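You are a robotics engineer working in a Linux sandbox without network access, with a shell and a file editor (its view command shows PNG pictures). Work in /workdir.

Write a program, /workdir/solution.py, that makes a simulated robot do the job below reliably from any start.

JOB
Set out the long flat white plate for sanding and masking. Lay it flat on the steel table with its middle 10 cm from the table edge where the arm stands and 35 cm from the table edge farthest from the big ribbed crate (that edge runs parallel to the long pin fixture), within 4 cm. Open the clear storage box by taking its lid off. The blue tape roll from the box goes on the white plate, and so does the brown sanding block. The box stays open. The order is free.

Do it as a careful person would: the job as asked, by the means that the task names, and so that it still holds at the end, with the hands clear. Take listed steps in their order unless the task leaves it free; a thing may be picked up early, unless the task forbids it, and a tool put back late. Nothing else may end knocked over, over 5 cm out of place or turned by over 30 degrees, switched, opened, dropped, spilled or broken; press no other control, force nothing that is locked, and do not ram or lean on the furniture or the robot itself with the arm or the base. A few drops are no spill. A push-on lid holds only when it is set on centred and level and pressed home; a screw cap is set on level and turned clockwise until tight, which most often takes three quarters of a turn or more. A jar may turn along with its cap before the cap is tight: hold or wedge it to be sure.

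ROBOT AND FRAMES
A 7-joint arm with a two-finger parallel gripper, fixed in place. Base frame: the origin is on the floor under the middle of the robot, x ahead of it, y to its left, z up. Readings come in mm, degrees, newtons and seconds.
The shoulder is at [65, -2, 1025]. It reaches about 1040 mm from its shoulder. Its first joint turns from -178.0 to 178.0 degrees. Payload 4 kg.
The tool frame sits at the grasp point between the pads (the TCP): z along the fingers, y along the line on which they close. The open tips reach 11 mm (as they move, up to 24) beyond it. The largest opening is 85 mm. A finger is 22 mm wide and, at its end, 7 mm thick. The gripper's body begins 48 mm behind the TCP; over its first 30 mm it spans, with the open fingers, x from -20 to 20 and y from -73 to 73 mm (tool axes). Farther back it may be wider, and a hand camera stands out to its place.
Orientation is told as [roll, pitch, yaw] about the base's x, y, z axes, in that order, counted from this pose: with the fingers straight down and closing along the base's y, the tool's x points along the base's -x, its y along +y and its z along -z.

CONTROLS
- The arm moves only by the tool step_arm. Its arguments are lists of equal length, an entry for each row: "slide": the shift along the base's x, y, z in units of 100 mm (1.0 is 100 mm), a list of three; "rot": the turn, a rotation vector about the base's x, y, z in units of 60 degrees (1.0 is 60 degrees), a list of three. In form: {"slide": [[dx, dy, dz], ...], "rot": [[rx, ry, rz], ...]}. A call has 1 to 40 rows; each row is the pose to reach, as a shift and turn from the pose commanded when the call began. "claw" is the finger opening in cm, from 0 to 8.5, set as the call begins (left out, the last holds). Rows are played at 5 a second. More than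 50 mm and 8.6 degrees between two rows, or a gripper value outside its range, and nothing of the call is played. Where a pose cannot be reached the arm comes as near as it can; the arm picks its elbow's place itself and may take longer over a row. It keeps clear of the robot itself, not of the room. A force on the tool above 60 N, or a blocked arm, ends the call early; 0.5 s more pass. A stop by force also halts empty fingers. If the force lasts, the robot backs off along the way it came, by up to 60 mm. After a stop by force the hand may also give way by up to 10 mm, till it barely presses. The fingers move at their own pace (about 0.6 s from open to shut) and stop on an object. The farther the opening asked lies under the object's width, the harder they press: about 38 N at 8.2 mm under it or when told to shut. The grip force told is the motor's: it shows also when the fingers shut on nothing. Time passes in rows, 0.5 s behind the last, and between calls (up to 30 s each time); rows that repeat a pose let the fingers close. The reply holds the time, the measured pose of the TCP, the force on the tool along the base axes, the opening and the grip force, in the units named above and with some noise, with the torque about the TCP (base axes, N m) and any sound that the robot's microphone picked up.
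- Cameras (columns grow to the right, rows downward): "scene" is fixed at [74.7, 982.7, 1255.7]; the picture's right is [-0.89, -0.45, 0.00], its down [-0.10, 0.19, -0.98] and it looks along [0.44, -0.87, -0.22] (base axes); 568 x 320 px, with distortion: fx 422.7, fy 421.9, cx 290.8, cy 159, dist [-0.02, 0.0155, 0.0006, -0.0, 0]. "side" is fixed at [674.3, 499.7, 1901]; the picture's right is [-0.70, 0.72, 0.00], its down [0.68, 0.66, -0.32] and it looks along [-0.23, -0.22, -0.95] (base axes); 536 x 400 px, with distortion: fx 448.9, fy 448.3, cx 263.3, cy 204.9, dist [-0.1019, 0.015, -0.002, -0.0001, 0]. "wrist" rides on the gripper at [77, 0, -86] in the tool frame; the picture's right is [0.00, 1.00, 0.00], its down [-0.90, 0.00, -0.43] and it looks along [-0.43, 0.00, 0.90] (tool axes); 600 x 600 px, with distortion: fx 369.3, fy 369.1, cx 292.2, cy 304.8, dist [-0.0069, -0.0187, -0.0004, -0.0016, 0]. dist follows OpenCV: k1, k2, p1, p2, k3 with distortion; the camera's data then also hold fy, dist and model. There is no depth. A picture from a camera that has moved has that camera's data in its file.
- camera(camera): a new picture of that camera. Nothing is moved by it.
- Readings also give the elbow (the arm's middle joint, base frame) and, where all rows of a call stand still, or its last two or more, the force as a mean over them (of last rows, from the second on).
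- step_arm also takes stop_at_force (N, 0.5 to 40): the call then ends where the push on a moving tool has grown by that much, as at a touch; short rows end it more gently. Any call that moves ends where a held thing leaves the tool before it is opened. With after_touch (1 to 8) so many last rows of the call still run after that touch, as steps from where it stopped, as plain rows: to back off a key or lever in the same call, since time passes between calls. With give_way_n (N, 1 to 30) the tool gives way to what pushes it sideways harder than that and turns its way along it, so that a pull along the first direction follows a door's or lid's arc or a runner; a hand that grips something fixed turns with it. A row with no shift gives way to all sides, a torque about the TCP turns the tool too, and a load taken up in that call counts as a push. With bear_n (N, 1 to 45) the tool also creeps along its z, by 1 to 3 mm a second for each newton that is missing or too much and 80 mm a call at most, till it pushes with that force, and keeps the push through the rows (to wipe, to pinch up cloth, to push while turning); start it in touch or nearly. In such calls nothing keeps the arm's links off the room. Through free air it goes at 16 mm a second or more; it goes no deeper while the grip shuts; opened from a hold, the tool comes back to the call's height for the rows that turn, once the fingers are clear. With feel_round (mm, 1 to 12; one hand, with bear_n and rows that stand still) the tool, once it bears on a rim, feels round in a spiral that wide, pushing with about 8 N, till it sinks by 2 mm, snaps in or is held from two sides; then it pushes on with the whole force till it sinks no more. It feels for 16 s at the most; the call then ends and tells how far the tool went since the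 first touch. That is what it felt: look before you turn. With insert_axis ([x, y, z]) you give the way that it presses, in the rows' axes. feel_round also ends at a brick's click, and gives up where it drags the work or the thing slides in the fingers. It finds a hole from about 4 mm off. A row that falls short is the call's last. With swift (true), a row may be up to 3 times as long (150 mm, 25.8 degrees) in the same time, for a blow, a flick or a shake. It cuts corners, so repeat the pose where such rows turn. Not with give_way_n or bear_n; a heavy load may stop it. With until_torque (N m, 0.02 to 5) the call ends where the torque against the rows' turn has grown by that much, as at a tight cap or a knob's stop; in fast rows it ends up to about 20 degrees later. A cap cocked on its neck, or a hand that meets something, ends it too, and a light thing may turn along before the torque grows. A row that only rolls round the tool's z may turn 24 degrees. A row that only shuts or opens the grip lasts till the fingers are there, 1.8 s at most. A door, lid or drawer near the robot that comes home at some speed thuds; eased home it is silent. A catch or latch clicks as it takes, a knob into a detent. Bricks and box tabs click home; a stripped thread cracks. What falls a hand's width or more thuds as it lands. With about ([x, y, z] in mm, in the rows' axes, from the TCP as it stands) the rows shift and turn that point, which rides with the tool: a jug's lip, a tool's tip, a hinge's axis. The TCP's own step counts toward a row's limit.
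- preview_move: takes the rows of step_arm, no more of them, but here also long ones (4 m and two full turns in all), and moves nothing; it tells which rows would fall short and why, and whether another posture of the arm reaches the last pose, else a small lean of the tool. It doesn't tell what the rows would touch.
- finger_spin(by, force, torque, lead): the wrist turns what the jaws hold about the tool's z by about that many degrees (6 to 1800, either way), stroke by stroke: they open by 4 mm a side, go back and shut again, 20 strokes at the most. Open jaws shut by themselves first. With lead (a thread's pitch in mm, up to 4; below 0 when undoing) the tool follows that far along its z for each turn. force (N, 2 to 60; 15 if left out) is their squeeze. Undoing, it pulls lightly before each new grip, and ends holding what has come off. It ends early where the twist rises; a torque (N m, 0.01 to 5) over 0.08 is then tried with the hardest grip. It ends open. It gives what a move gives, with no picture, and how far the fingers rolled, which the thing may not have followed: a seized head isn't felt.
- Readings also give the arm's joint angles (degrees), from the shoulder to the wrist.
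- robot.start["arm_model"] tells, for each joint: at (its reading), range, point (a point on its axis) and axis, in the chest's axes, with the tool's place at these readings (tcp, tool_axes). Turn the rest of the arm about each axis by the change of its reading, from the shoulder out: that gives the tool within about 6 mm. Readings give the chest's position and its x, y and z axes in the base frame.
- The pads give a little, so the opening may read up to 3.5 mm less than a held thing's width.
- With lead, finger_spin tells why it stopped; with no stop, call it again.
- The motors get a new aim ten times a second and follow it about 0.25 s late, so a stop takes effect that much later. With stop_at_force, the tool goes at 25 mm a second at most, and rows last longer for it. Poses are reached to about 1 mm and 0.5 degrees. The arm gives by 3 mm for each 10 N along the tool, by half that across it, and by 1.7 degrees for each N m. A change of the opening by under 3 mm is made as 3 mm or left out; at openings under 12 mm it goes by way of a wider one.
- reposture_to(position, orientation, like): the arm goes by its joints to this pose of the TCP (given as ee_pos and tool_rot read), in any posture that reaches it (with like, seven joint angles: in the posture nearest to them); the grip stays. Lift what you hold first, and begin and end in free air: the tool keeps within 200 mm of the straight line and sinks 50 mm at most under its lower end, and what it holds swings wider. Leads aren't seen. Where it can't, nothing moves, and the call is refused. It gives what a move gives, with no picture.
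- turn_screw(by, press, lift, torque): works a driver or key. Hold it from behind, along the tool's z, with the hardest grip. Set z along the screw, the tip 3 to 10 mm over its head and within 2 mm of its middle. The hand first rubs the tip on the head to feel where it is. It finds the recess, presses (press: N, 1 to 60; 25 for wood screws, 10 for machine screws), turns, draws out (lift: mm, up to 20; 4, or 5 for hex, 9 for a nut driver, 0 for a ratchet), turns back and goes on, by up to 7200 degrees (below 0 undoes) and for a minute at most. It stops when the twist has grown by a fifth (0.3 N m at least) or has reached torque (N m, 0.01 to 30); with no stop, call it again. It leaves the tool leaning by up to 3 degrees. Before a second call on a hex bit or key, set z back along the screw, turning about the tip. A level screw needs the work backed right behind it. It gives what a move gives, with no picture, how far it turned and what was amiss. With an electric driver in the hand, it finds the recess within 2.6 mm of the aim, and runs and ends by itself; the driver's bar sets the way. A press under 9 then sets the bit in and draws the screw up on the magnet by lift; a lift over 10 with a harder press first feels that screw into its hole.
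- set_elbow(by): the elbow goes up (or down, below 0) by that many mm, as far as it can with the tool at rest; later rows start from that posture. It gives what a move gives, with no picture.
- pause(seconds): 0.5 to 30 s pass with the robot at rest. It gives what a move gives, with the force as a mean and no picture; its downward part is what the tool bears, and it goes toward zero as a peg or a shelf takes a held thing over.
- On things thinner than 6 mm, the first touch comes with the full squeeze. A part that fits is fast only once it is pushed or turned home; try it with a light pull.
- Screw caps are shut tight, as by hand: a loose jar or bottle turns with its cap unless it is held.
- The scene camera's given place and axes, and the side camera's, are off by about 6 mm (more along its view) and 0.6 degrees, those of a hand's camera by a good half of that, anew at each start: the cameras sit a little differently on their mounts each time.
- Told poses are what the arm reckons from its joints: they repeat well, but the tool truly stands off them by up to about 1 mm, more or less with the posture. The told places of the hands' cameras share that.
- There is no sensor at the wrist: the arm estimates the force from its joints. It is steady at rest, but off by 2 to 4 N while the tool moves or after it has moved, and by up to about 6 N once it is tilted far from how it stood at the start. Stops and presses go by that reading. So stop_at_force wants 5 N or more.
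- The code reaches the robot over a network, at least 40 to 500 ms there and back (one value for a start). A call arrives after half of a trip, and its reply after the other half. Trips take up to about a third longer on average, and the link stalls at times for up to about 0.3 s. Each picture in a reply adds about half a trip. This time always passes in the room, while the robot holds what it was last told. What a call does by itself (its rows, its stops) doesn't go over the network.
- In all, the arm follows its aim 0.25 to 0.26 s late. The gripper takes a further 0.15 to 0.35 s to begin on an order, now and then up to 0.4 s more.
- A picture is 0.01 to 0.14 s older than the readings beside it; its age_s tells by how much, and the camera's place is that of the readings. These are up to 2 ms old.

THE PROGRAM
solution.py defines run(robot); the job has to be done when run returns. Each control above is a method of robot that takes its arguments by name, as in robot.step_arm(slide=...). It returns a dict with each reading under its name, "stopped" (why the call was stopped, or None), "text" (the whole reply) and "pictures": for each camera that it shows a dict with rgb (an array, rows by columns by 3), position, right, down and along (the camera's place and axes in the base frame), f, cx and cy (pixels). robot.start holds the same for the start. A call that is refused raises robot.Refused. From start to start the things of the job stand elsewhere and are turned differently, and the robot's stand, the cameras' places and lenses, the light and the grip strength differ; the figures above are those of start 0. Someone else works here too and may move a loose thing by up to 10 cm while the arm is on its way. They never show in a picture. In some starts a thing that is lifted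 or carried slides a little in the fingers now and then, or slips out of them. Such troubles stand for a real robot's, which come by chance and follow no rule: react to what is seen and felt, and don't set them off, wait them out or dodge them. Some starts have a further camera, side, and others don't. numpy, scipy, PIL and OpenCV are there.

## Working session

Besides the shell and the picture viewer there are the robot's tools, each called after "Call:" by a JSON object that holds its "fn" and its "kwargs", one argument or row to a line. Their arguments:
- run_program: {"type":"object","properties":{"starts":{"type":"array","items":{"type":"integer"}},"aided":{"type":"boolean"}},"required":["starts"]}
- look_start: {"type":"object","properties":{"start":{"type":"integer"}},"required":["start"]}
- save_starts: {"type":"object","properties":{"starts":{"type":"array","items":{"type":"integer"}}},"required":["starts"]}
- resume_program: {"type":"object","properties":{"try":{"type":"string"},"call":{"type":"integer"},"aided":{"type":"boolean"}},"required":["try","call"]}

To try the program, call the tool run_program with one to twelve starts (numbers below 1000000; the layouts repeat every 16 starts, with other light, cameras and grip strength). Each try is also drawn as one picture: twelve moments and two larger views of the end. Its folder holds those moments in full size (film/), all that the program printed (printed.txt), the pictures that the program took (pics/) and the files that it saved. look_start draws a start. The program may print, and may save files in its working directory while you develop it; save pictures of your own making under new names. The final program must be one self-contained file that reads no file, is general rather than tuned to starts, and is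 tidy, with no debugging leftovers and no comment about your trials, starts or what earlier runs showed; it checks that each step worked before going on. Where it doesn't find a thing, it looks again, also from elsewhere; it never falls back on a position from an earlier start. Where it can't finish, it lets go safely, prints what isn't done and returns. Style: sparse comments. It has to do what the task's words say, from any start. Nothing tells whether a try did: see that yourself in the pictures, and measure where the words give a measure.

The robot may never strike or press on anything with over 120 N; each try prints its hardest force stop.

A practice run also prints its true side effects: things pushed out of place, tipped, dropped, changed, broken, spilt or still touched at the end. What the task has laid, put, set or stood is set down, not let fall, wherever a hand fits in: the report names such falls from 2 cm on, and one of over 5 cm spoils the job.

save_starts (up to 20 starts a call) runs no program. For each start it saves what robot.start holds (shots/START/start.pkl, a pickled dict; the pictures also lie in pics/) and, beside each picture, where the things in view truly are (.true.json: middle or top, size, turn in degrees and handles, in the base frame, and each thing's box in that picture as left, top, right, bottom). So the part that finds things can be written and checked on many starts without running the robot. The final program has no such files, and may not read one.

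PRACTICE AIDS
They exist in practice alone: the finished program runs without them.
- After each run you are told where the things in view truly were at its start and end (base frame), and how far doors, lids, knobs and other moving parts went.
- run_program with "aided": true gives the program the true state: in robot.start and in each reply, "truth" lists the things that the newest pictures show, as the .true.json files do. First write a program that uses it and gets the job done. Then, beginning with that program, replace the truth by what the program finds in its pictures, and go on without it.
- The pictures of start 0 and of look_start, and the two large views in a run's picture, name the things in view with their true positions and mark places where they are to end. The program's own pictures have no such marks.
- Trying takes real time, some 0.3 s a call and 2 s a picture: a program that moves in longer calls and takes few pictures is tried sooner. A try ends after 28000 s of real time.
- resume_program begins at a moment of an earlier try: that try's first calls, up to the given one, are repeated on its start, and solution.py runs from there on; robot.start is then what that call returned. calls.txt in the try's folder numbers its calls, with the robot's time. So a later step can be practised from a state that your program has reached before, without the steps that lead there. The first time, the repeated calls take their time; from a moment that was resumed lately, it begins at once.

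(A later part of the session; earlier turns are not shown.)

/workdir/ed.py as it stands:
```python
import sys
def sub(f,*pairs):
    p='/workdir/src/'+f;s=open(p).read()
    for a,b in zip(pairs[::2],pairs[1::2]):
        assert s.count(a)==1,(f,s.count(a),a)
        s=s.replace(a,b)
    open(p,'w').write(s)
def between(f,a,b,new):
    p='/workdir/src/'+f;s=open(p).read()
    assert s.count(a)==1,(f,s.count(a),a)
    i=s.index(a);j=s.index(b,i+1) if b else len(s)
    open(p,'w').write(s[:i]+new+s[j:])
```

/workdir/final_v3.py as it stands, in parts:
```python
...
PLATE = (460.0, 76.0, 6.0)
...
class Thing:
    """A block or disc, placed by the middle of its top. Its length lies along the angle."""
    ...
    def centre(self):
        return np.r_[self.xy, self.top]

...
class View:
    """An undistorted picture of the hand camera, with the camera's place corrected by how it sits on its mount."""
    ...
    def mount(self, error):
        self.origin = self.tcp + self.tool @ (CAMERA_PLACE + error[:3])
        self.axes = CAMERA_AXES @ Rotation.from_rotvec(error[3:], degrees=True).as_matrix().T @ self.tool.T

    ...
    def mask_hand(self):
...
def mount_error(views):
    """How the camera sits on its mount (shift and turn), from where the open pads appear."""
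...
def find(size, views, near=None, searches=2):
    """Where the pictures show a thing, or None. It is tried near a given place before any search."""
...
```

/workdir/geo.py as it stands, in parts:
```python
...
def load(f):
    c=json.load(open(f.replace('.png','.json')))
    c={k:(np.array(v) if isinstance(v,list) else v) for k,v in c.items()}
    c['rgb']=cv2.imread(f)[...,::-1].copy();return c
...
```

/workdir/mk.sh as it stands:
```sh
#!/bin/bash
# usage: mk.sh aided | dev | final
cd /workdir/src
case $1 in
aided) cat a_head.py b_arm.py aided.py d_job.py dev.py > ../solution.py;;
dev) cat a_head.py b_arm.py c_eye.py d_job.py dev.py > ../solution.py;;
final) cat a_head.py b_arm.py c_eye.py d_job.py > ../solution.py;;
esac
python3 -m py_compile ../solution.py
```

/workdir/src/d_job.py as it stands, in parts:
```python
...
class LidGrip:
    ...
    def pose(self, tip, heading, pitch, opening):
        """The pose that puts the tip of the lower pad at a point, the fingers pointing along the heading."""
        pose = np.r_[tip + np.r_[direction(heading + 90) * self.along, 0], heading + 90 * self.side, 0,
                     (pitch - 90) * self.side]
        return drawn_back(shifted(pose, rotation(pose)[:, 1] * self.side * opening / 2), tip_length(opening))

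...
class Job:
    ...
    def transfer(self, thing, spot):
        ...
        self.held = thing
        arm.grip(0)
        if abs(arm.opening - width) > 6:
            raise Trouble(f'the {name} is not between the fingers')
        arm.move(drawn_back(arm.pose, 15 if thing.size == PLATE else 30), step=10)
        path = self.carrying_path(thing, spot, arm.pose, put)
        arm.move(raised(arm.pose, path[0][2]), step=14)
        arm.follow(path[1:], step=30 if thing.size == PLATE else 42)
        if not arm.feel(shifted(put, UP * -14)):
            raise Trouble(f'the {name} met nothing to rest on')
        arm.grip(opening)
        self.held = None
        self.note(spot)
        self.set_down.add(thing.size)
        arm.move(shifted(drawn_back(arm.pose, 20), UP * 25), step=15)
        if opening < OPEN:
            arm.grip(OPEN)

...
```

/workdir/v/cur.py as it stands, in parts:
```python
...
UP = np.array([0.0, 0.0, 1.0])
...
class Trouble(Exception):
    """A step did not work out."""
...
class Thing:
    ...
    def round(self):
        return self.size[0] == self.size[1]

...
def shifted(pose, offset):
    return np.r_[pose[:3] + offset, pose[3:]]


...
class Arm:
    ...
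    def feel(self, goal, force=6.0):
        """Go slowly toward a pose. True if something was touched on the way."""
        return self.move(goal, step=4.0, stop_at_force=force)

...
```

View /workdir/runs/057_start410002/film.png

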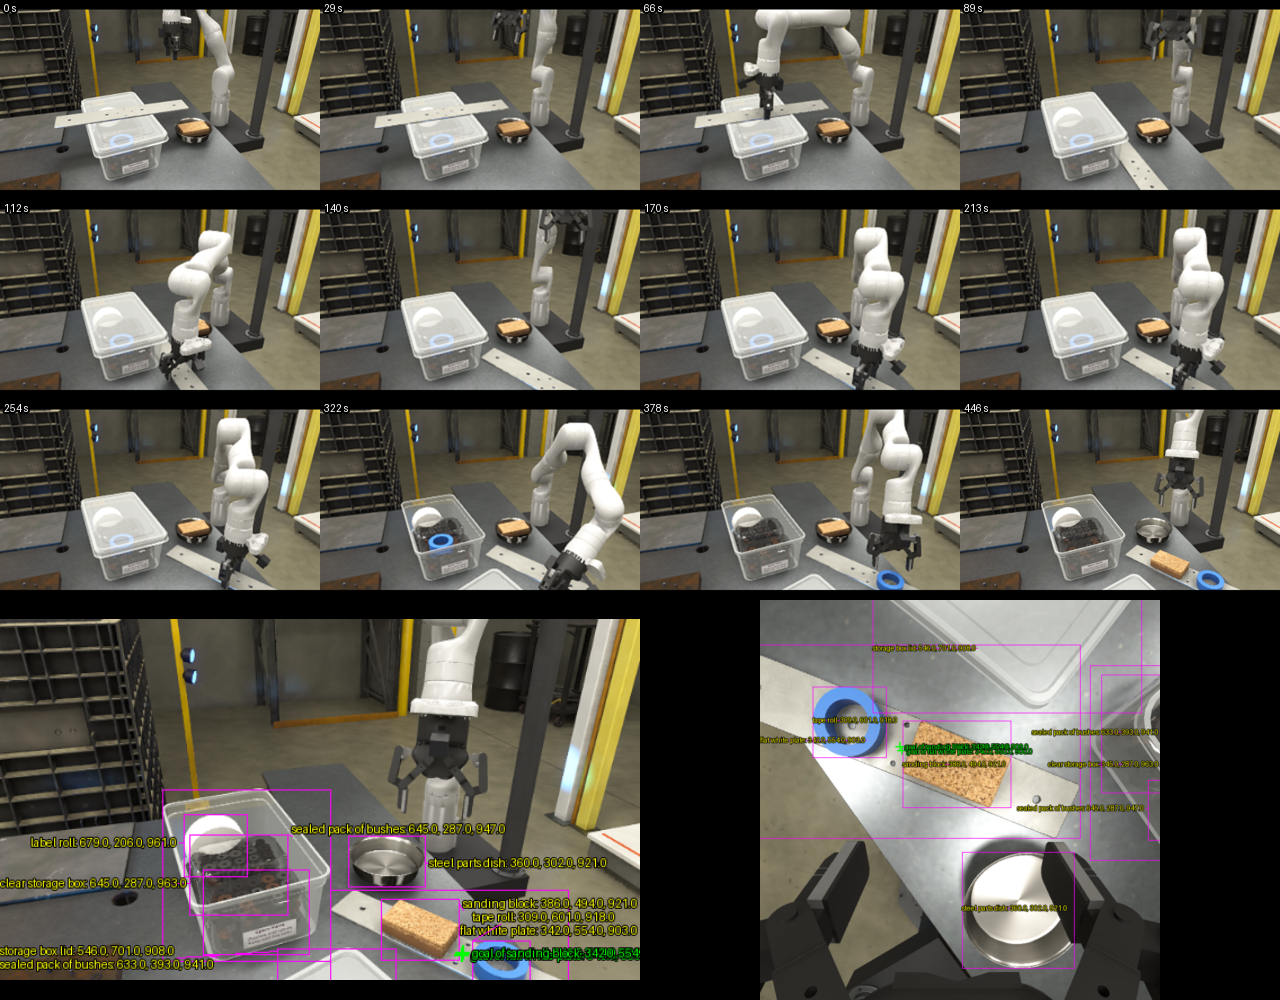

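```bash
cd /workdir && ls runs/057_start410002 runs/057_start410002/pics | head -40; sed -n 25,75p runs/057_start410002/calls.txt | tr '\n' ';'
```

```text
runs/057_start410002:
calls.txt
film
film.png
pics
printed.txt
solution.py

runs/057_start410002/pics:
000_scene.json
000_scene.png
000_side.json
000_side.png
000_wrist.json
000_wrist.png
007_wrist.json
007_wrist.png
011_wrist.json
011_wrist.png
015_wrist.json
015_wrist.png
019_wrist.json
019_wrist.png
023_wrist.json
023_wrist.png
028_wrist.json
028_wrist.png
034_wrist.json
034_wrist.png
050_wrist.json
050_wrist.png
056_wrist.json
056_wrist.png
062_wrist.json
062_wrist.png
080_wrist.json
080_wrist.png
085_wrist.json
085_wrist.png
091_wrist.json
25 66.5 s step_arm;26 67.8 s pause;27 68.0 s camera;28 70.6 s step_arm;29 71.9 s step_arm;30 73.0 s step_arm;31 77.5 s step_arm;32 78.8 s step_arm;33 81.0 s step_arm;34 83.0 s step_arm;35 85.1 s step_arm;36 87.5 s reposture_to;37 89.0 s step_arm;38 90.2 s pause;39 90.4 s camera;40 97.9 s step_arm;41 104.9 s step_arm;42 106.1 s pause;43 106.3 s camera;44 109.2 s step_arm;45 111.6 s step_arm;46 112.7 s step_arm;47 113.9 s pause;48 114.2 s camera;49 116.9 s step_arm;50 118.0 s step_arm;51 121.4 s step_arm;52 124.5 s step_arm;53 126.6 s step_arm;54 129.3 s step_arm;55 130.6 s step_arm;56 132.7 s step_arm;57 135.3 s step_arm;58 136.6 s step_arm;59 140.5 s reposture_to;60 142.6 s step_arm;61 143.9 s pause;62 144.1 s camera;63 151.8 s step_arm;64 158.4 s step_arm;65 159.7 s pause;66 159.9 s camera;67 162.4 s step_arm;68 164.8 s step_arm;69 165.7 s step_arm;70 166.9 s pause;71 167.1 s camera;72 169.9 s step_arm;73 171.2 s step_arm;74 173.0 s step_arm;75 174.3 s step_arm;
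```

```bash
cd /workdir && ./mk.sh dev
```

```text
(no output)
```

Call:
{"fn": "resume_program", "kwargs": {
  "try": "057_start410002",
  "call": 36,
  "aided": true
}}

```text
start 410002: the program ran to its end; ended at 351 s after 122 calls; force stops 0; side effects: none; picture: runs/058_start410002/film.png
truly, at the start (base frame, mm): flat white plate middle [620.0, 282.0, 1038.0], turned 180.0 degrees; bare table strip top [370.0, 295.0, 900.0], turned 180.0 degrees; clear storage box middle [642.0, 287.0, 963.0], turned -174.0 degrees; tape roll middle [651.0, 395.0, 990.0], turned 180.0 degrees; sanding block middle [360.0, 302.0, 933.0], turned 180.0 degrees; steel parts dish middle [360.0, 302.0, 921.0], turned 180.0 degrees; storage box lid middle [642.0, 287.0, 1026.0], turned -174.0 degrees; label roll middle [676.0, 206.0, 960.0], turned -174.0 degrees; sealed pack of bushes middle [642.0, 287.0, 947.0], turned -174.0 degrees
truly, at the end (base frame, mm): flat white plate middle [342.0, 553.0, 903.0], turned -55.0 degrees; bare table strip top [370.0, 295.0, 900.0], turned 180.0 degrees; clear storage box middle [644.0, 287.0, 963.0], turned -174.0 degrees; tape roll middle [309.0, 601.0, 918.0], turned -172.0 degrees; sanding block middle [386.0, 494.0, 921.0], turned -55.0 degrees; steel parts dish middle [360.0, 302.0, 921.0], turned -180.0 degrees; sealed pack of bushes middle [632.0, 394.0, 941.0], turned -174.0 degrees; sealed pack of bushes middle [644.0, 287.0, 947.0], turned -174.0 degrees; storage box lid middle [545.0, 702.0, 908.0], turned -160.0 degrees; label roll middle [678.0, 206.0, 961.0], turned -174.0 degrees
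Done.
```

```bash
cd /workdir && sed -n 1,62p runs/058_start410002/trace.txt | grep -vE "pause|camera|TRUE [^f]" | cut -c1-150; python3 - <<'E'
import json,glob
for f in sorted(glob.glob('/workdir/runs/057_start410002/pics/0[5-9]*_wrist.json')):
    d=json.load(open(f)); print(f[-14:], [round(v) for v in d['position']], [round(v,2) for v in d['along']])
E
```

```text
      TRUE flat white plate (482.0, 493.0, 903.0) -82.0 0
1 stand_off:1180 step_ 1 t 88.4 [344.5, 386.8, 1300.0] [0, 24, -126] F [-0.7, -0.5, 0.3] w 85.3 q [59, 10, 8, 53, -2, 93, 1]  
2 stand_off:1181 step_ 3 t 89.8 [344.5, 386.7, 1300.0] [0, 24, -126] F [-0.9, -0.5, 0.4] w 85.3 q [59, 10, 8, 53, -2, 93, 1]  
3 stand_off:1182 repos 0 t 90.7 [344.5, 386.7, 1300.0] [0, 24, -126] F [-0.9, -0.7, 0.3] w 85.3 q [59, 10, 8, 53, -2, 93, 1]  
4 survey:781 step_ 6 t 92.6 [286.8, 512.0, 1329.8] [0, 32, -114] F [-0.7, 0.4, 1.5] w 85.3 q [67, 18, 2, 39, -1, 91, 0]  
7 survey:781 step_ 11 t 97.3 [545.8, 280.2, 1330.1] [0, 32, -150] F [-0.6, -0.6, -0.4] w 85.3 q [37, 18, 13, 41, -7, 90, 3]  
10 survey:781 step_ 8 t 101.3 [538.4, 40.7, 1339.6] [0, 32, -175] F [-0.7, -2.4, -0.9] w 85.3 q [25, 6, 25, 54, -5, 89, 3]  
13 survey:781 step_ 10 t 105.7 [370.3, 218.7, 1270.6] [0, 20, -145] F [-2.0, -0.9, 1.2] w 85.3 q [42, -3, 6, 71, 1, 91, -1]  
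      FIND table 4 241,904,900 a0 s0 b0 q1.00 4.3s
      FIND plate 4 483,497,906 a98 s0 b0 q0.74 err 1,4,0 tilt 0 5.8s
      FIND lid 4 642,291,1025 a95 s-2 b-10 q0.87 err 1,4,-10 tilt 10 7.0s
      FIND dish 4 360,306,942 a4 s0 b0 q0.90 err 0,4,0 tilt 0 0.9s
      FIND sanding block 4 361,306,949 a-1 s0 b0 q0.98 err 1,4,-0 tilt -5 5.2s
16 seek:804 step_ 10 t 134.5 [448.3, 457.3, 1129.8] [0, 18, -130] F [-0.3, -2.1, 1.2] w 85.3 q [51, 27, 2, 59, -1, 76, 1]  
      FIND plate 1 483,495,906 a97 s0 b0 q0.89 err 1,2,0 tilt 0 0.3s
19 close_in:968 step_ 15 t 141.5 [436.8, 445.9, 1100.3] [0, -4, -82] F [-2.6, -1.2, 0.1] w 85.3 q [50, 45, -4, 29, 6, 109, 46]  
20 close_in:968 step_ 16 t 148.4 [482.6, 499.5, 961.2] [0, -4, -82] F [-1.1, -1.8, 0.7] w 85.3 q [50, 58, -4, 28, 7, 97, 46]  
      FIND plate 1 483,493,904 a97 s0 b0 q0.94 err 1,0,-2 tilt 0 0.4s
23 transfer:988 step_ 4 t 152.7 [482.0, 495.2, 928.7] [0, -4, -82] F [-1.2, -0.4, 0.3] w 85.3 q [49, 57, -5, 37, 6, 89, 45]  
24 transfer:989 step_ 7 t 155.1 [483.0, 494.3, 911.6] [0, -4, -83] F [-2.1, -0.7, 0.6] w 85.3 q [49, 57, -5, 40, 6, 86, 45] TOUCH 
25 transfer:995 step_ 1 t 156.0 [482.0, 494.2, 914.4] [0, -4, -83] F [-1.8, -1.0, -0.9] w 85.3 q [50, 57, -4, 39, 7, 87, 44]  
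      FIND plate 1 483,494,905 a97 s0 b0 q0.77 err 1,1,-1 tilt 0 0.3s
28 transfer:1001 step_ 3 t 160.1 [482.6, 494.5, 915.1] [0, -4, -83] F [-1.4, -0.8, 1.8] w 75.9 q [50, 57, -4, 39, 7, 87, 44]  
29 transfer:1004 step_ 2 t 161.2 [481.9, 495.8, 929.2] [0, -4, -83] F [-1.4, 0.0, -8.1] w 75.9 q [50, 57, -4, 36, 7, 90, 45]  
      TRUE flat white plate (482.0, 494.0, 917.0) -83.0 0
30 transfer:1006 step_ 13 t 164.6 [456.5, 465.0, 1070.8] [0, -4, -83] F [-2.2, -0.9, -6.7] w 75.9 q [50, 50, -5, 24, 7, 108, 46]  
      TRUE flat white plate (456.0, 464.0, 1059.0) -83.0 0
31 transfer:1007 step_ 12 t 167.9 [340.9, 554.4, 935.4] [0, -4, -55] F [-0.3, -1.1, -5.1] w 75.9 q [61, 50, -9, 49, 10, 83, 56]  
      TRUE flat white plate (342.0, 553.0, 923.0) -55.0 0
32 transfer:1008 step_ 10 t 170.0 [341.2, 554.5, 919.0] [0, -4, -55] F [-0.8, -1.8, -5.5] w 75.9 q [61, 51, -9, 51, 11, 81, 56] TOUCH 
      TRUE flat white plate (342.0, 553.0, 903.0) -55.0 0
33 transfer:1010 step_ 3 t 171.6 [341.2, 554.6, 919.0] [0, -4, -55] F [-1.1, -1.7, -1.4] w 85.3 q [61, 51, -9, 51, 11, 81, 56]  
34 transfer:1014 step_ 3 t 172.9 [340.6, 555.8, 964.1] [0, -4, -55] F [-2.7, -1.5, -0.5] w 85.3 q [62, 50, -9, 45, 11, 88, 57]  
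35 seek:804 step_ 6 t 174.8 [326.8, 528.1, 1099.6] [0, -4, -55] F [-1.5, -1.5, 0.7] w 85.3 q [63, 46, -9, 28, 11, 109, 59]  
36 seek:804 step_ 18 t 179.2 [318.1, 506.3, 1132.1] [0, 18, -117] F [-1.3, -1.0, 0.3] w 85.3 q [61, 22, -2, 66, 1, 74, -1]  
      FIND plate 1 342,556,905 a125 s0 b0 q0.91 err 0,3,-1 tilt 0 0.2s
39 seek:804 step_ 13 t 184.6 [557.9, 247.8, 1318.6] [0, 26, -153] F [-1.6, -0.6, -0.1] w 85.3 q [30, 23, 10, 31, -6, 100, 2]  
      FIND lid 1 644,290,1034 a96 s0 b0 q0.96 err 2,3,-0 tilt 0 0.4s
050_wrist.json [425, 502, 1371] [-0.07, -0.1, -0.99]
056_wrist.json [472, 582, 1042] [0.06, -0.49, -0.87]
062_wrist.json [474, 576, 994] [0.06, -0.49, -0.87]
080_wrist.json [339, 548, 1236] [-0.06, -0.11, -0.99]
085_wrist.json [332, 641, 1046] [0.22, -0.36, -0.9]
091_wrist.json [332, 640, 1000] [0.23, -0.36, -0.9]
```

```bash
cd /workdir && cat > solution.py <<'E'
def run(robot):
    print(robot.start['text'][:700])
    r = robot.camera(camera='scene')
    print([(t['name'], t['centre'], t['yaw'], t['tilt']) for t in r['truth'] if 'plate' in t['name'] or 'box' in t['name']])
E
```

```text
(no output)
```

Call:
{"fn": "resume_program", "kwargs": {
  "try": "057_start410002",
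  "call": 52,
  "aided": true
}}

```text
start 410002: the program ran to its end; ended at 125 s after 1 calls; force stops 0; side effects: white plate is still touched; picture: runs/059_start410002/film.png
truly, at the start (base frame, mm): flat white plate middle [620.0, 282.0, 1038.0], turned 180.0 degrees; bare table strip top [370.0, 295.0, 900.0], turned 180.0 degrees; clear storage box middle [642.0, 287.0, 963.0], turned -174.0 degrees; tape roll middle [651.0, 395.0, 990.0], turned 180.0 degrees; sanding block middle [360.0, 302.0, 933.0], turned 180.0 degrees; steel parts dish middle [360.0, 302.0, 921.0], turned 180.0 degrees; storage box lid middle [642.0, 287.0, 1026.0], turned -174.0 degrees; label roll middle [676.0, 206.0, 960.0], turned -174.0 degrees; sealed pack of bushes middle [642.0, 287.0, 947.0], turned -174.0 degrees
truly, at the end (base frame, mm): flat white plate middle [341.0, 553.0, 923.0], turned -55.0 degrees; bare table strip top [370.0, 295.0, 900.0], turned 180.0 degrees; clear storage box middle [642.0, 287.0, 963.0], turned -174.0 degrees; tape roll middle [651.0, 395.0, 990.0], turned 180.0 degrees; sanding block middle [360.0, 302.0, 934.0], turned 180.0 degrees; steel parts dish middle [360.0, 302.0, 921.0], turned -180.0 degrees; sealed pack of bushes middle [631.0, 394.0, 941.0], turned -174.0 degrees; sealed pack of bushes middle [642.0, 287.0, 947.0], turned -174.0 degrees; storage box lid middle [642.0, 287.0, 1026.0], turned -174.0 degrees
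time: 124.5
ee_pos: [340.7, 553.9, 935.0]
tool_rot: [0.1, -4.0, -55.2]
force: [-1.6, -0.4, -4.8]
ft_torque: [0.1, -0.13, 0.09]
grip_width: 75.9
grasp_force: 36.4
joint angles: [64.1, 49.8, -1.7, 49.8, 4.9, 82.4, 58.8]
elbow: [205.1, 286.9, 1295.9]
joints allow a turn about the tool's z of: [260.0, -130.0]
chest position: [0.1, 0.2, 1024.7]
chest axes: [[1.0, 0.0, -0.0001], [0.0, 1.0, -0.0001], [0.0001, 0.0001, 1.0]]
[('flat white plate', [341.0, 553.0, 923.0], -55.0, 0), ('clear storage box', [642.0, 287.0, 963.0], -174.0, 0), ('storage box lid', [642.0, 287.0, 1026.0], -174.0, 0)]
```

Call:
{"fn": "resume_program", "kwargs": {
  "try": "057_start410002",
  "call": 53,
  "aided": true
}}

```text
start 410002: the program ran to its end; ended at 127 s after 1 calls; force stops 0; side effects: white plate is still touched; picture: runs/060_start410002/film.png
truly, at the start (base frame, mm): flat white plate middle [620.0, 282.0, 1038.0], turned 180.0 degrees; bare table strip top [370.0, 295.0, 900.0], turned 180.0 degrees; clear storage box middle [642.0, 287.0, 963.0], turned -174.0 degrees; tape roll middle [651.0, 395.0, 990.0], turned 180.0 degrees; sanding block middle [360.0, 302.0, 933.0], turned 180.0 degrees; steel parts dish middle [360.0, 302.0, 921.0], turned 180.0 degrees; storage box lid middle [642.0, 287.0, 1026.0], turned -174.0 degrees; label roll middle [676.0, 206.0, 960.0], turned -174.0 degrees; sealed pack of bushes middle [642.0, 287.0, 947.0], turned -174.0 degrees
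truly, at the end (base frame, mm): flat white plate middle [341.0, 554.0, 903.0], turned -54.0 degrees; bare table strip top [370.0, 295.0, 900.0], turned 180.0 degrees; clear storage box middle [642.0, 287.0, 963.0], turned -174.0 degrees; tape roll middle [651.0, 395.0, 990.0], turned 180.0 degrees; sanding block middle [360.0, 302.0, 934.0], turned 180.0 degrees; steel parts dish middle [360.0, 302.0, 921.0], turned -180.0 degrees; sealed pack of bushes middle [631.0, 394.0, 941.0], turned -174.0 degrees; sealed pack of bushes middle [642.0, 287.0, 947.0], turned -174.0 degrees; storage box lid middle [642.0, 287.0, 1026.0], turned -174.0 degrees
time: 126.9
ee_pos: [340.5, 554.5, 915.0]
tool_rot: [0.0, -4.0, -54.7]
force: [-1.5, -2.1, -4.2]
ft_torque: [0.41, -0.33, 0.22]
grip_width: 75.9
grasp_force: 36.4
joint angles: [64.7, 50.5, -0.1, 52.0, 3.6, 79.4, 59.8]
elbow: [203.1, 291.9, 1291.9]
joints allow a turn about the tool's z of: [260.0, -130.0]
chest position: [0.1, 0.2, 1024.7]
chest axes: [[1.0, 0.0, -0.0001], [0.0, 1.0, -0.0001], [0.0001, 0.0001, 1.0]]
stopped in row 8: the force on the tool changed by as much as was asked; the commanded pose now lies on the row's line, as far along as the tool got
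[('flat white plate', [341.0, 554.0, 903.0], -54.0, 0), ('clear storage box', [642.0, 287.0, 963.0], -174.0, 0), ('storage box lid', [642.0, 287.0, 1026.0], -174.0, 0)]
```

Call:
{"fn": "resume_program", "kwargs": {
  "try": "057_start410002",
  "call": 55,
  "aided": true
}}

```text
start 410002: the program ran to its end; ended at 131 s after 1 calls; force stops 0; side effects: white plate was dropped, not set down; flat white plate was let fall 14 cm into its place; picture: runs/061_start410002/film.png
truly, at the start (base frame, mm): flat white plate middle [620.0, 282.0, 1038.0], turned 180.0 degrees; bare table strip top [370.0, 295.0, 900.0], turned 180.0 degrees; clear storage box middle [642.0, 287.0, 963.0], turned -174.0 degrees; tape roll middle [651.0, 395.0, 990.0], turned 180.0 degrees; sanding block middle [360.0, 302.0, 933.0], turned 180.0 degrees; steel parts dish middle [360.0, 302.0, 921.0], turned 180.0 degrees; storage box lid middle [642.0, 287.0, 1026.0], turned -174.0 degrees; label roll middle [676.0, 206.0, 960.0], turned -174.0 degrees; sealed pack of bushes middle [642.0, 287.0, 947.0], turned -174.0 degrees
truly, at the end (base frame, mm): flat white plate middle [354.0, 551.0, 903.0], turned -55.0 degrees; bare table strip top [370.0, 295.0, 900.0], turned 180.0 degrees; clear storage box middle [642.0, 287.0, 963.0], turned -174.0 degrees; tape roll middle [651.0, 395.0, 990.0], turned 180.0 degrees; sanding block middle [360.0, 302.0, 934.0], turned 180.0 degrees; steel parts dish middle [360.0, 302.0, 921.0], turned -180.0 degrees; sealed pack of bushes middle [631.0, 394.0, 941.0], turned -174.0 degrees; storage box lid middle [642.0, 287.0, 1026.0], turned -174.0 degrees; sealed pack of bushes middle [642.0, 287.0, 947.0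], turned -174.0 degrees
time: 130.4
ee_pos: [339.7, 555.2, 1040.1]
tool_rot: [0.0, -4.3, -54.6]
force: [-1.2, -1.2, 0.7]
ft_torque: [0.28, -0.39, -0.09]
grip_width: 84.8
grasp_force: 0.1
joint angles: [64.7, 50.3, -1.3, 29.6, 4.8, 102.2, 60.8]
elbow: [203.1, 289.9, 1293.9]
joints allow a turn about the tool's z of: [250.0, -120.0]
chest position: [-0.0, 0.1, 1024.7]
chest axes: [[1.0, 0.0, 0.0], [0.0, 1.0, 0.0], [0.0, 0.0, 1.0]]
[('flat white plate', [354.0, 551.0, 903.0], -55.0, 0), ('clear storage box', [642.0, 287.0, 963.0], -174.0, 0), ('storage box lid', [642.0, 287.0, 1026.0], -174.0, 0)]
```

Call:
{"fn": "resume_program", "kwargs": {
  "try": "057_start410002",
  "call": 54,
  "aided": true
}}

```text
start 410002: the program ran to its end; ended at 129 s after 1 calls; force stops 0; side effects: none; picture: runs/062_start410002/film.png
truly, at the start (base frame, mm): flat white plate middle [620.0, 282.0, 1038.0], turned 180.0 degrees; bare table strip top [370.0, 295.0, 900.0], turned 180.0 degrees; clear storage box middle [642.0, 287.0, 963.0], turned -174.0 degrees; tape roll middle [651.0, 395.0, 990.0], turned 180.0 degrees; sanding block middle [360.0, 302.0, 933.0], turned 180.0 degrees; steel parts dish middle [360.0, 302.0, 921.0], turned 180.0 degrees; storage box lid middle [642.0, 287.0, 1026.0], turned -174.0 degrees; label roll middle [676.0, 206.0, 960.0], turned -174.0 degrees; sealed pack of bushes middle [642.0, 287.0, 947.0], turned -174.0 degrees
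truly, at the end (base frame, mm): flat white plate middle [341.0, 554.0, 903.0], turned -54.0 degrees; bare table strip top [370.0, 295.0, 900.0], turned 180.0 degrees; clear storage box middle [642.0, 287.0, 963.0], turned -174.0 degrees; tape roll middle [651.0, 395.0, 990.0], turned 180.0 degrees; sanding block middle [360.0, 302.0, 934.0], turned 180.0 degrees; steel parts dish middle [360.0, 302.0, 921.0], turned -180.0 degrees; sealed pack of bushes middle [631.0, 394.0, 941.0], turned -174.0 degrees; sealed pack of bushes middle [642.0, 287.0, 947.0], turned -174.0 degrees; storage box lid middle [642.0, 287.0, 1026.0], turned -174.0 degrees
time: 128.4
ee_pos: [340.5, 554.5, 915.1]
tool_rot: [0.0, -4.0, -54.7]
force: [-1.6, -2.1, -0.2]
mean force: [-1.56, -2.11, -0.96]
ft_torque: [0.37, -0.38, 0.12]
grip_width: 85.3
grasp_force: 0.1
joint angles: [64.7, 50.6, -0.1, 52.0, 3.6, 79.4, 59.8]
elbow: [204.0, 292.0, 1292.1]
joints allow a turn about the tool's z of: [260.0, -130.0]
chest position: [-0.0, 0.1, 1024.7]
chest axes: [[1.0, 0.0, 0.0], [0.0, 1.0, 0.0], [0.0, 0.0, 1.0]]
[('flat white plate', [341.0, 554.0, 903.0], -54.0, 0), ('clear storage box', [642.0, 287.0, 963.0], -174.0, 0), ('storage box lid', [642.0, 287.0, 1026.0], -174.0, 0)]
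```

View /workdir/runs/061_start410002/film.png

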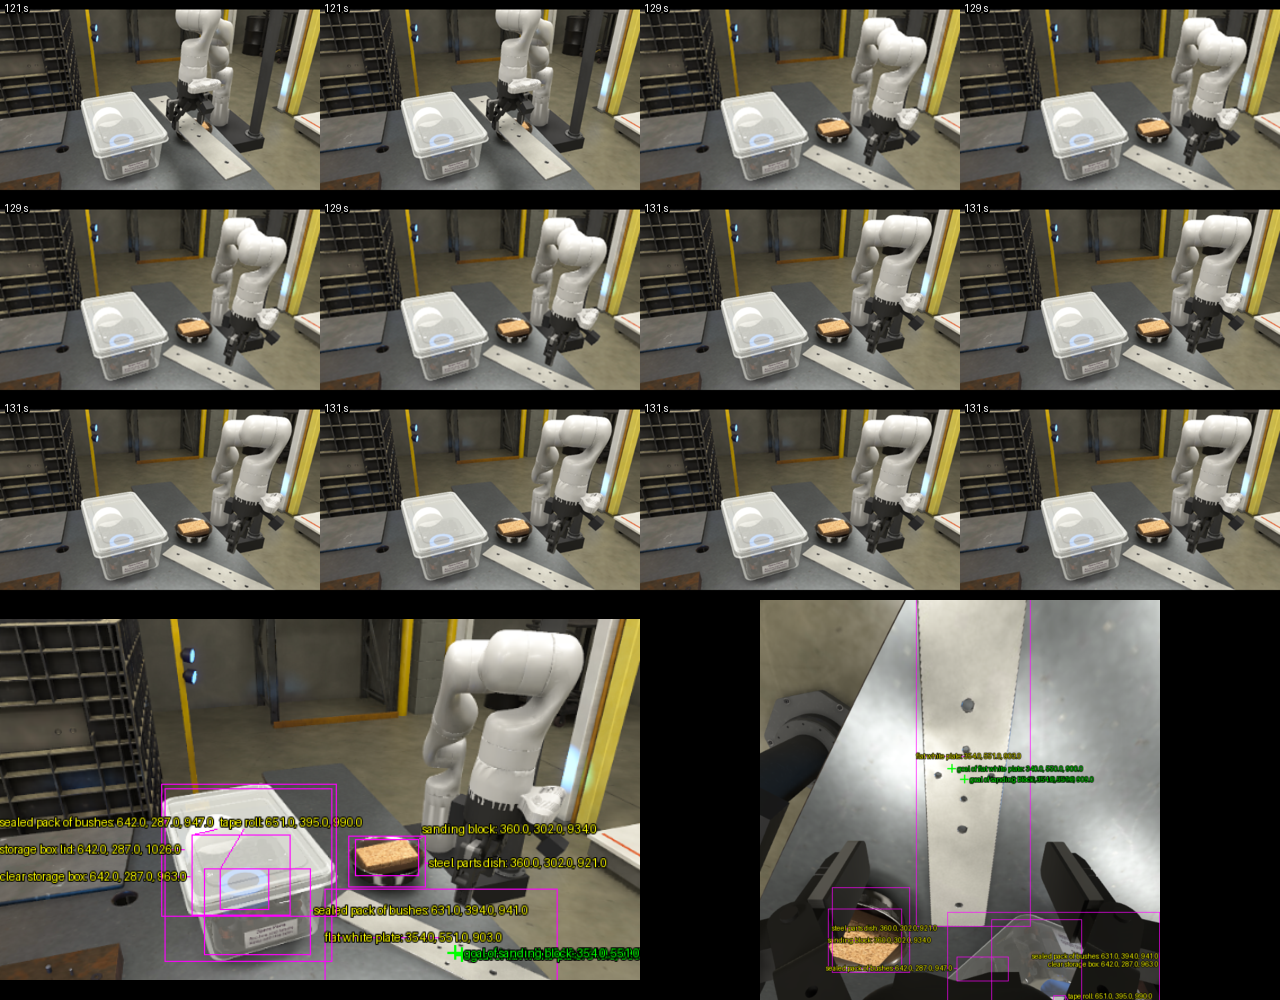

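```bash
cd /workdir && cat runs/061_start410002/calls.txt | tail -n 12 | tr '\n' ';'; echo; cat runs/062_start410002/calls.txt | tail -n 8 | tr '\n' ';'; echo; sed -n 48,110p runs/057_start410002/calls.txt | tr '\n' ';'; ls runs/057_start410002/film runs/061_start410002/film
```

```text
45 111.6 s step_arm;46 112.7 s step_arm;47 113.9 s pause;48 114.2 s camera;49 116.9 s step_arm;50 118.0 s step_arm;51 121.4 s step_arm;52 124.0 s step_arm;53 126.8 s step_arm;54 128.9 s step_arm;55 130.4 s step_arm;56 130.6 s camera;
48 114.2 s camera;49 116.9 s step_arm;50 118.0 s step_arm;51 121.4 s step_arm;52 124.5 s step_arm;53 126.9 s step_arm;54 128.4 s step_arm;55 128.7 s camera;
48 114.2 s camera;49 116.9 s step_arm;50 118.0 s step_arm;51 121.4 s step_arm;52 124.5 s step_arm;53 126.6 s step_arm;54 129.3 s step_arm;55 130.6 s step_arm;56 132.7 s step_arm;57 135.3 s step_arm;58 136.6 s step_arm;59 140.5 s reposture_to;60 142.6 s step_arm;61 143.9 s pause;62 144.1 s camera;63 151.8 s step_arm;64 158.4 s step_arm;65 159.7 s pause;66 159.9 s camera;67 162.4 s step_arm;68 164.8 s step_arm;69 165.7 s step_arm;70 166.9 s pause;71 167.1 s camera;72 169.9 s step_arm;73 171.2 s step_arm;74 173.0 s step_arm;75 174.3 s step_arm;76 176.4 s step_arm;77 178.9 s step_arm;78 181.1 s step_arm;79 184.9 s reposture_to;80 187.2 s step_arm;81 188.4 s pause;82 188.7 s camera;83 194.9 s step_arm;84 201.6 s step_arm;85 202.8 s pause;86 203.0 s camera;87 205.5 s step_arm;88 207.9 s step_arm;89 208.8 s step_arm;90 210.1 s pause;91 210.3 s camera;92 212.7 s step_arm;93 214.0 s step_arm;94 217.3 s step_arm;95 219.7 s step_arm;96 221.0 s step_arm;97 223.2 s step_arm;98 225.8 s step_arm;99 228.0 s step_arm;100 231.8 s reposture_to;101 233.9 s step_arm;102 235.2 s pause;103 235.4 s camera;104 241.2 s step_arm;105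 247.6 s step_arm;106 248.8 s pause;107 249.0 s camera;108 251.5 s step_arm;109 253.9 s step_arm;110 254.8 s step_arm;runs/057_start410002/film:
00_0s.png
01_29s.png
02_66s.png
03_89s.png
04_112s.png
05_140s.png
06_170s.png
07_213s.png
08_254s.png
09_322s.png
10_378s.png
11_446s.png

runs/061_start410002/film:
00_121s.png
01_121s.png
02_129s.png
03_129s.png
04_129s.png
05_129s.png
06_131s.png
07_131s.png
08_131s.png
09_131s.png
10_131s.png
11_131s.png
```

```bash
cd /workdir && cp final_v3.py solution.py && cat > t13.py <<'E'
import json,numpy as np,glob
from PIL import Image
exec(open('final_v3.py').read())
def load(n):
    p='runs/057_start410002/pics/%03d_wrist'%n
    d=json.load(open(p+'.json')); d['rgb']=np.array(Image.open(p+'.png').convert('RGB')); return View(d,85.)
vs=[load(n) for n in (7,11,15,19)]
e=mount_error(vs)
names=sorted(int(f[-14:-11]) for f in glob.glob('runs/057_start410002/pics/*_wrist.json'))
print(names)
near=Thing(np.array([340.,555]),906,125,PLATE)
for n in [x for x in names if 80<=x<=160]:
    v=load(n); v.mount(e); v.mask_hand(); v.neutral=np.zeros(2)
    f=find(PLATE,[v],near,1)
    print(n,'tcp',v.tcp.round(), f and (f.centre.round(),round(f.angle),round(f.tilt)))
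    near=f or near
E
python3 t13.py
```

```text
[0, 7, 11, 15, 19, 23, 28, 34, 50, 56, 62, 80, 85, 91, 105, 110, 115, 129, 134, 140, 152, 155, 159, 184, 187, 191, 196, 208, 211, 216, 220, 232, 235, 238, 241, 245]
80 tcp [ 319.  507. 1131.] (array([372., 575., 905.]), 121, 0)
85 tcp [372. 576. 960.] (array([372., 574., 906.]), 121, 0)
91 tcp [373. 575. 914.] (array([372., 574., 905.]), 121, 0)
105 tcp [ 342.  518. 1130.] (array([371., 574., 905.]), 121, 0)
110 tcp [371. 575. 959.] (array([372., 573., 905.]), 121, 0)
115 tcp [373. 573. 914.] (array([372., 573., 906.]), 121, 0)
129 tcp [ 319.  507. 1130.] (array([344., 557., 905.]), 124, 0)
134 tcp [344. 558. 960.] (array([343., 557., 906.]), 124, 0)
140 tcp [344. 557. 914.] (array([344., 557., 906.]), 124, 0)
152 tcp [ 318.  508. 1132.] (array([342., 556., 905.]), 125, 0)
155 tcp [ 559.  248. 1319.] (array([343., 559., 906.]), 125, 0)
159 tcp [ 492.  276. 1210.] None
```

```bash
cd /workdir && python3 - <<'E'
from ed import *
sub('d_job.py',
"""        if not arm.feel(shifted(put, UP * -14)):
            raise Trouble(f'the {name} met nothing to rest on')
""",
"""        if not arm.feel(shifted(put, UP * -14)) or arm.pose[2] > put[2] + 16 or abs(arm.opening - width) > 6:
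            raise Trouble(f'the {name} did not come to rest in its place')
""")
E
grep -h "transfer:1008\|transfer:1007" runs/058_*/trace.txt runs/054_*/trace.txt | grep TOUCH | awk '{print $9,$18}' | tr -d ']' | sort -n | tr '\n' ';'; ./mk.sh final && cp solution.py final_v4.py; awk 'length>120' solution.py
```

```text
914.4 75.8;914.4 75.8;914.4 76.0;914.4 76.0;914.5 75.9;914.5 76.0;914.5 76.0;914.5 76.0;914.5 76.0;914.6 75.8;914.6 75.8;914.7 76.0;914.7 76.0;914.8 75.8;914.8 76.0;914.8 76.0;915.3 76.0;917.1 76.0;917.8 76.0;917.9 75.8;918.0 75.8;918.2 75.9;918.7 76.0;919.0 75.9;930.6 75.7;932.7 61.9;1048.9 76.0;1049.0 76.0;1049.0 76.0;1049.2 75.8;1049.2 76.0;1049.2 76.0;1049.3 75.8;1049.3 75.8;1049.3 75.8;1049.4 75.8;1049.9 75.8;1050.3 75.9;1051.6 76.0;1051.6 76.0;1051.8 76.0;1053.0 75.9;1055.4 76.0;1055.8 76.0;1056.2 76.0;
```

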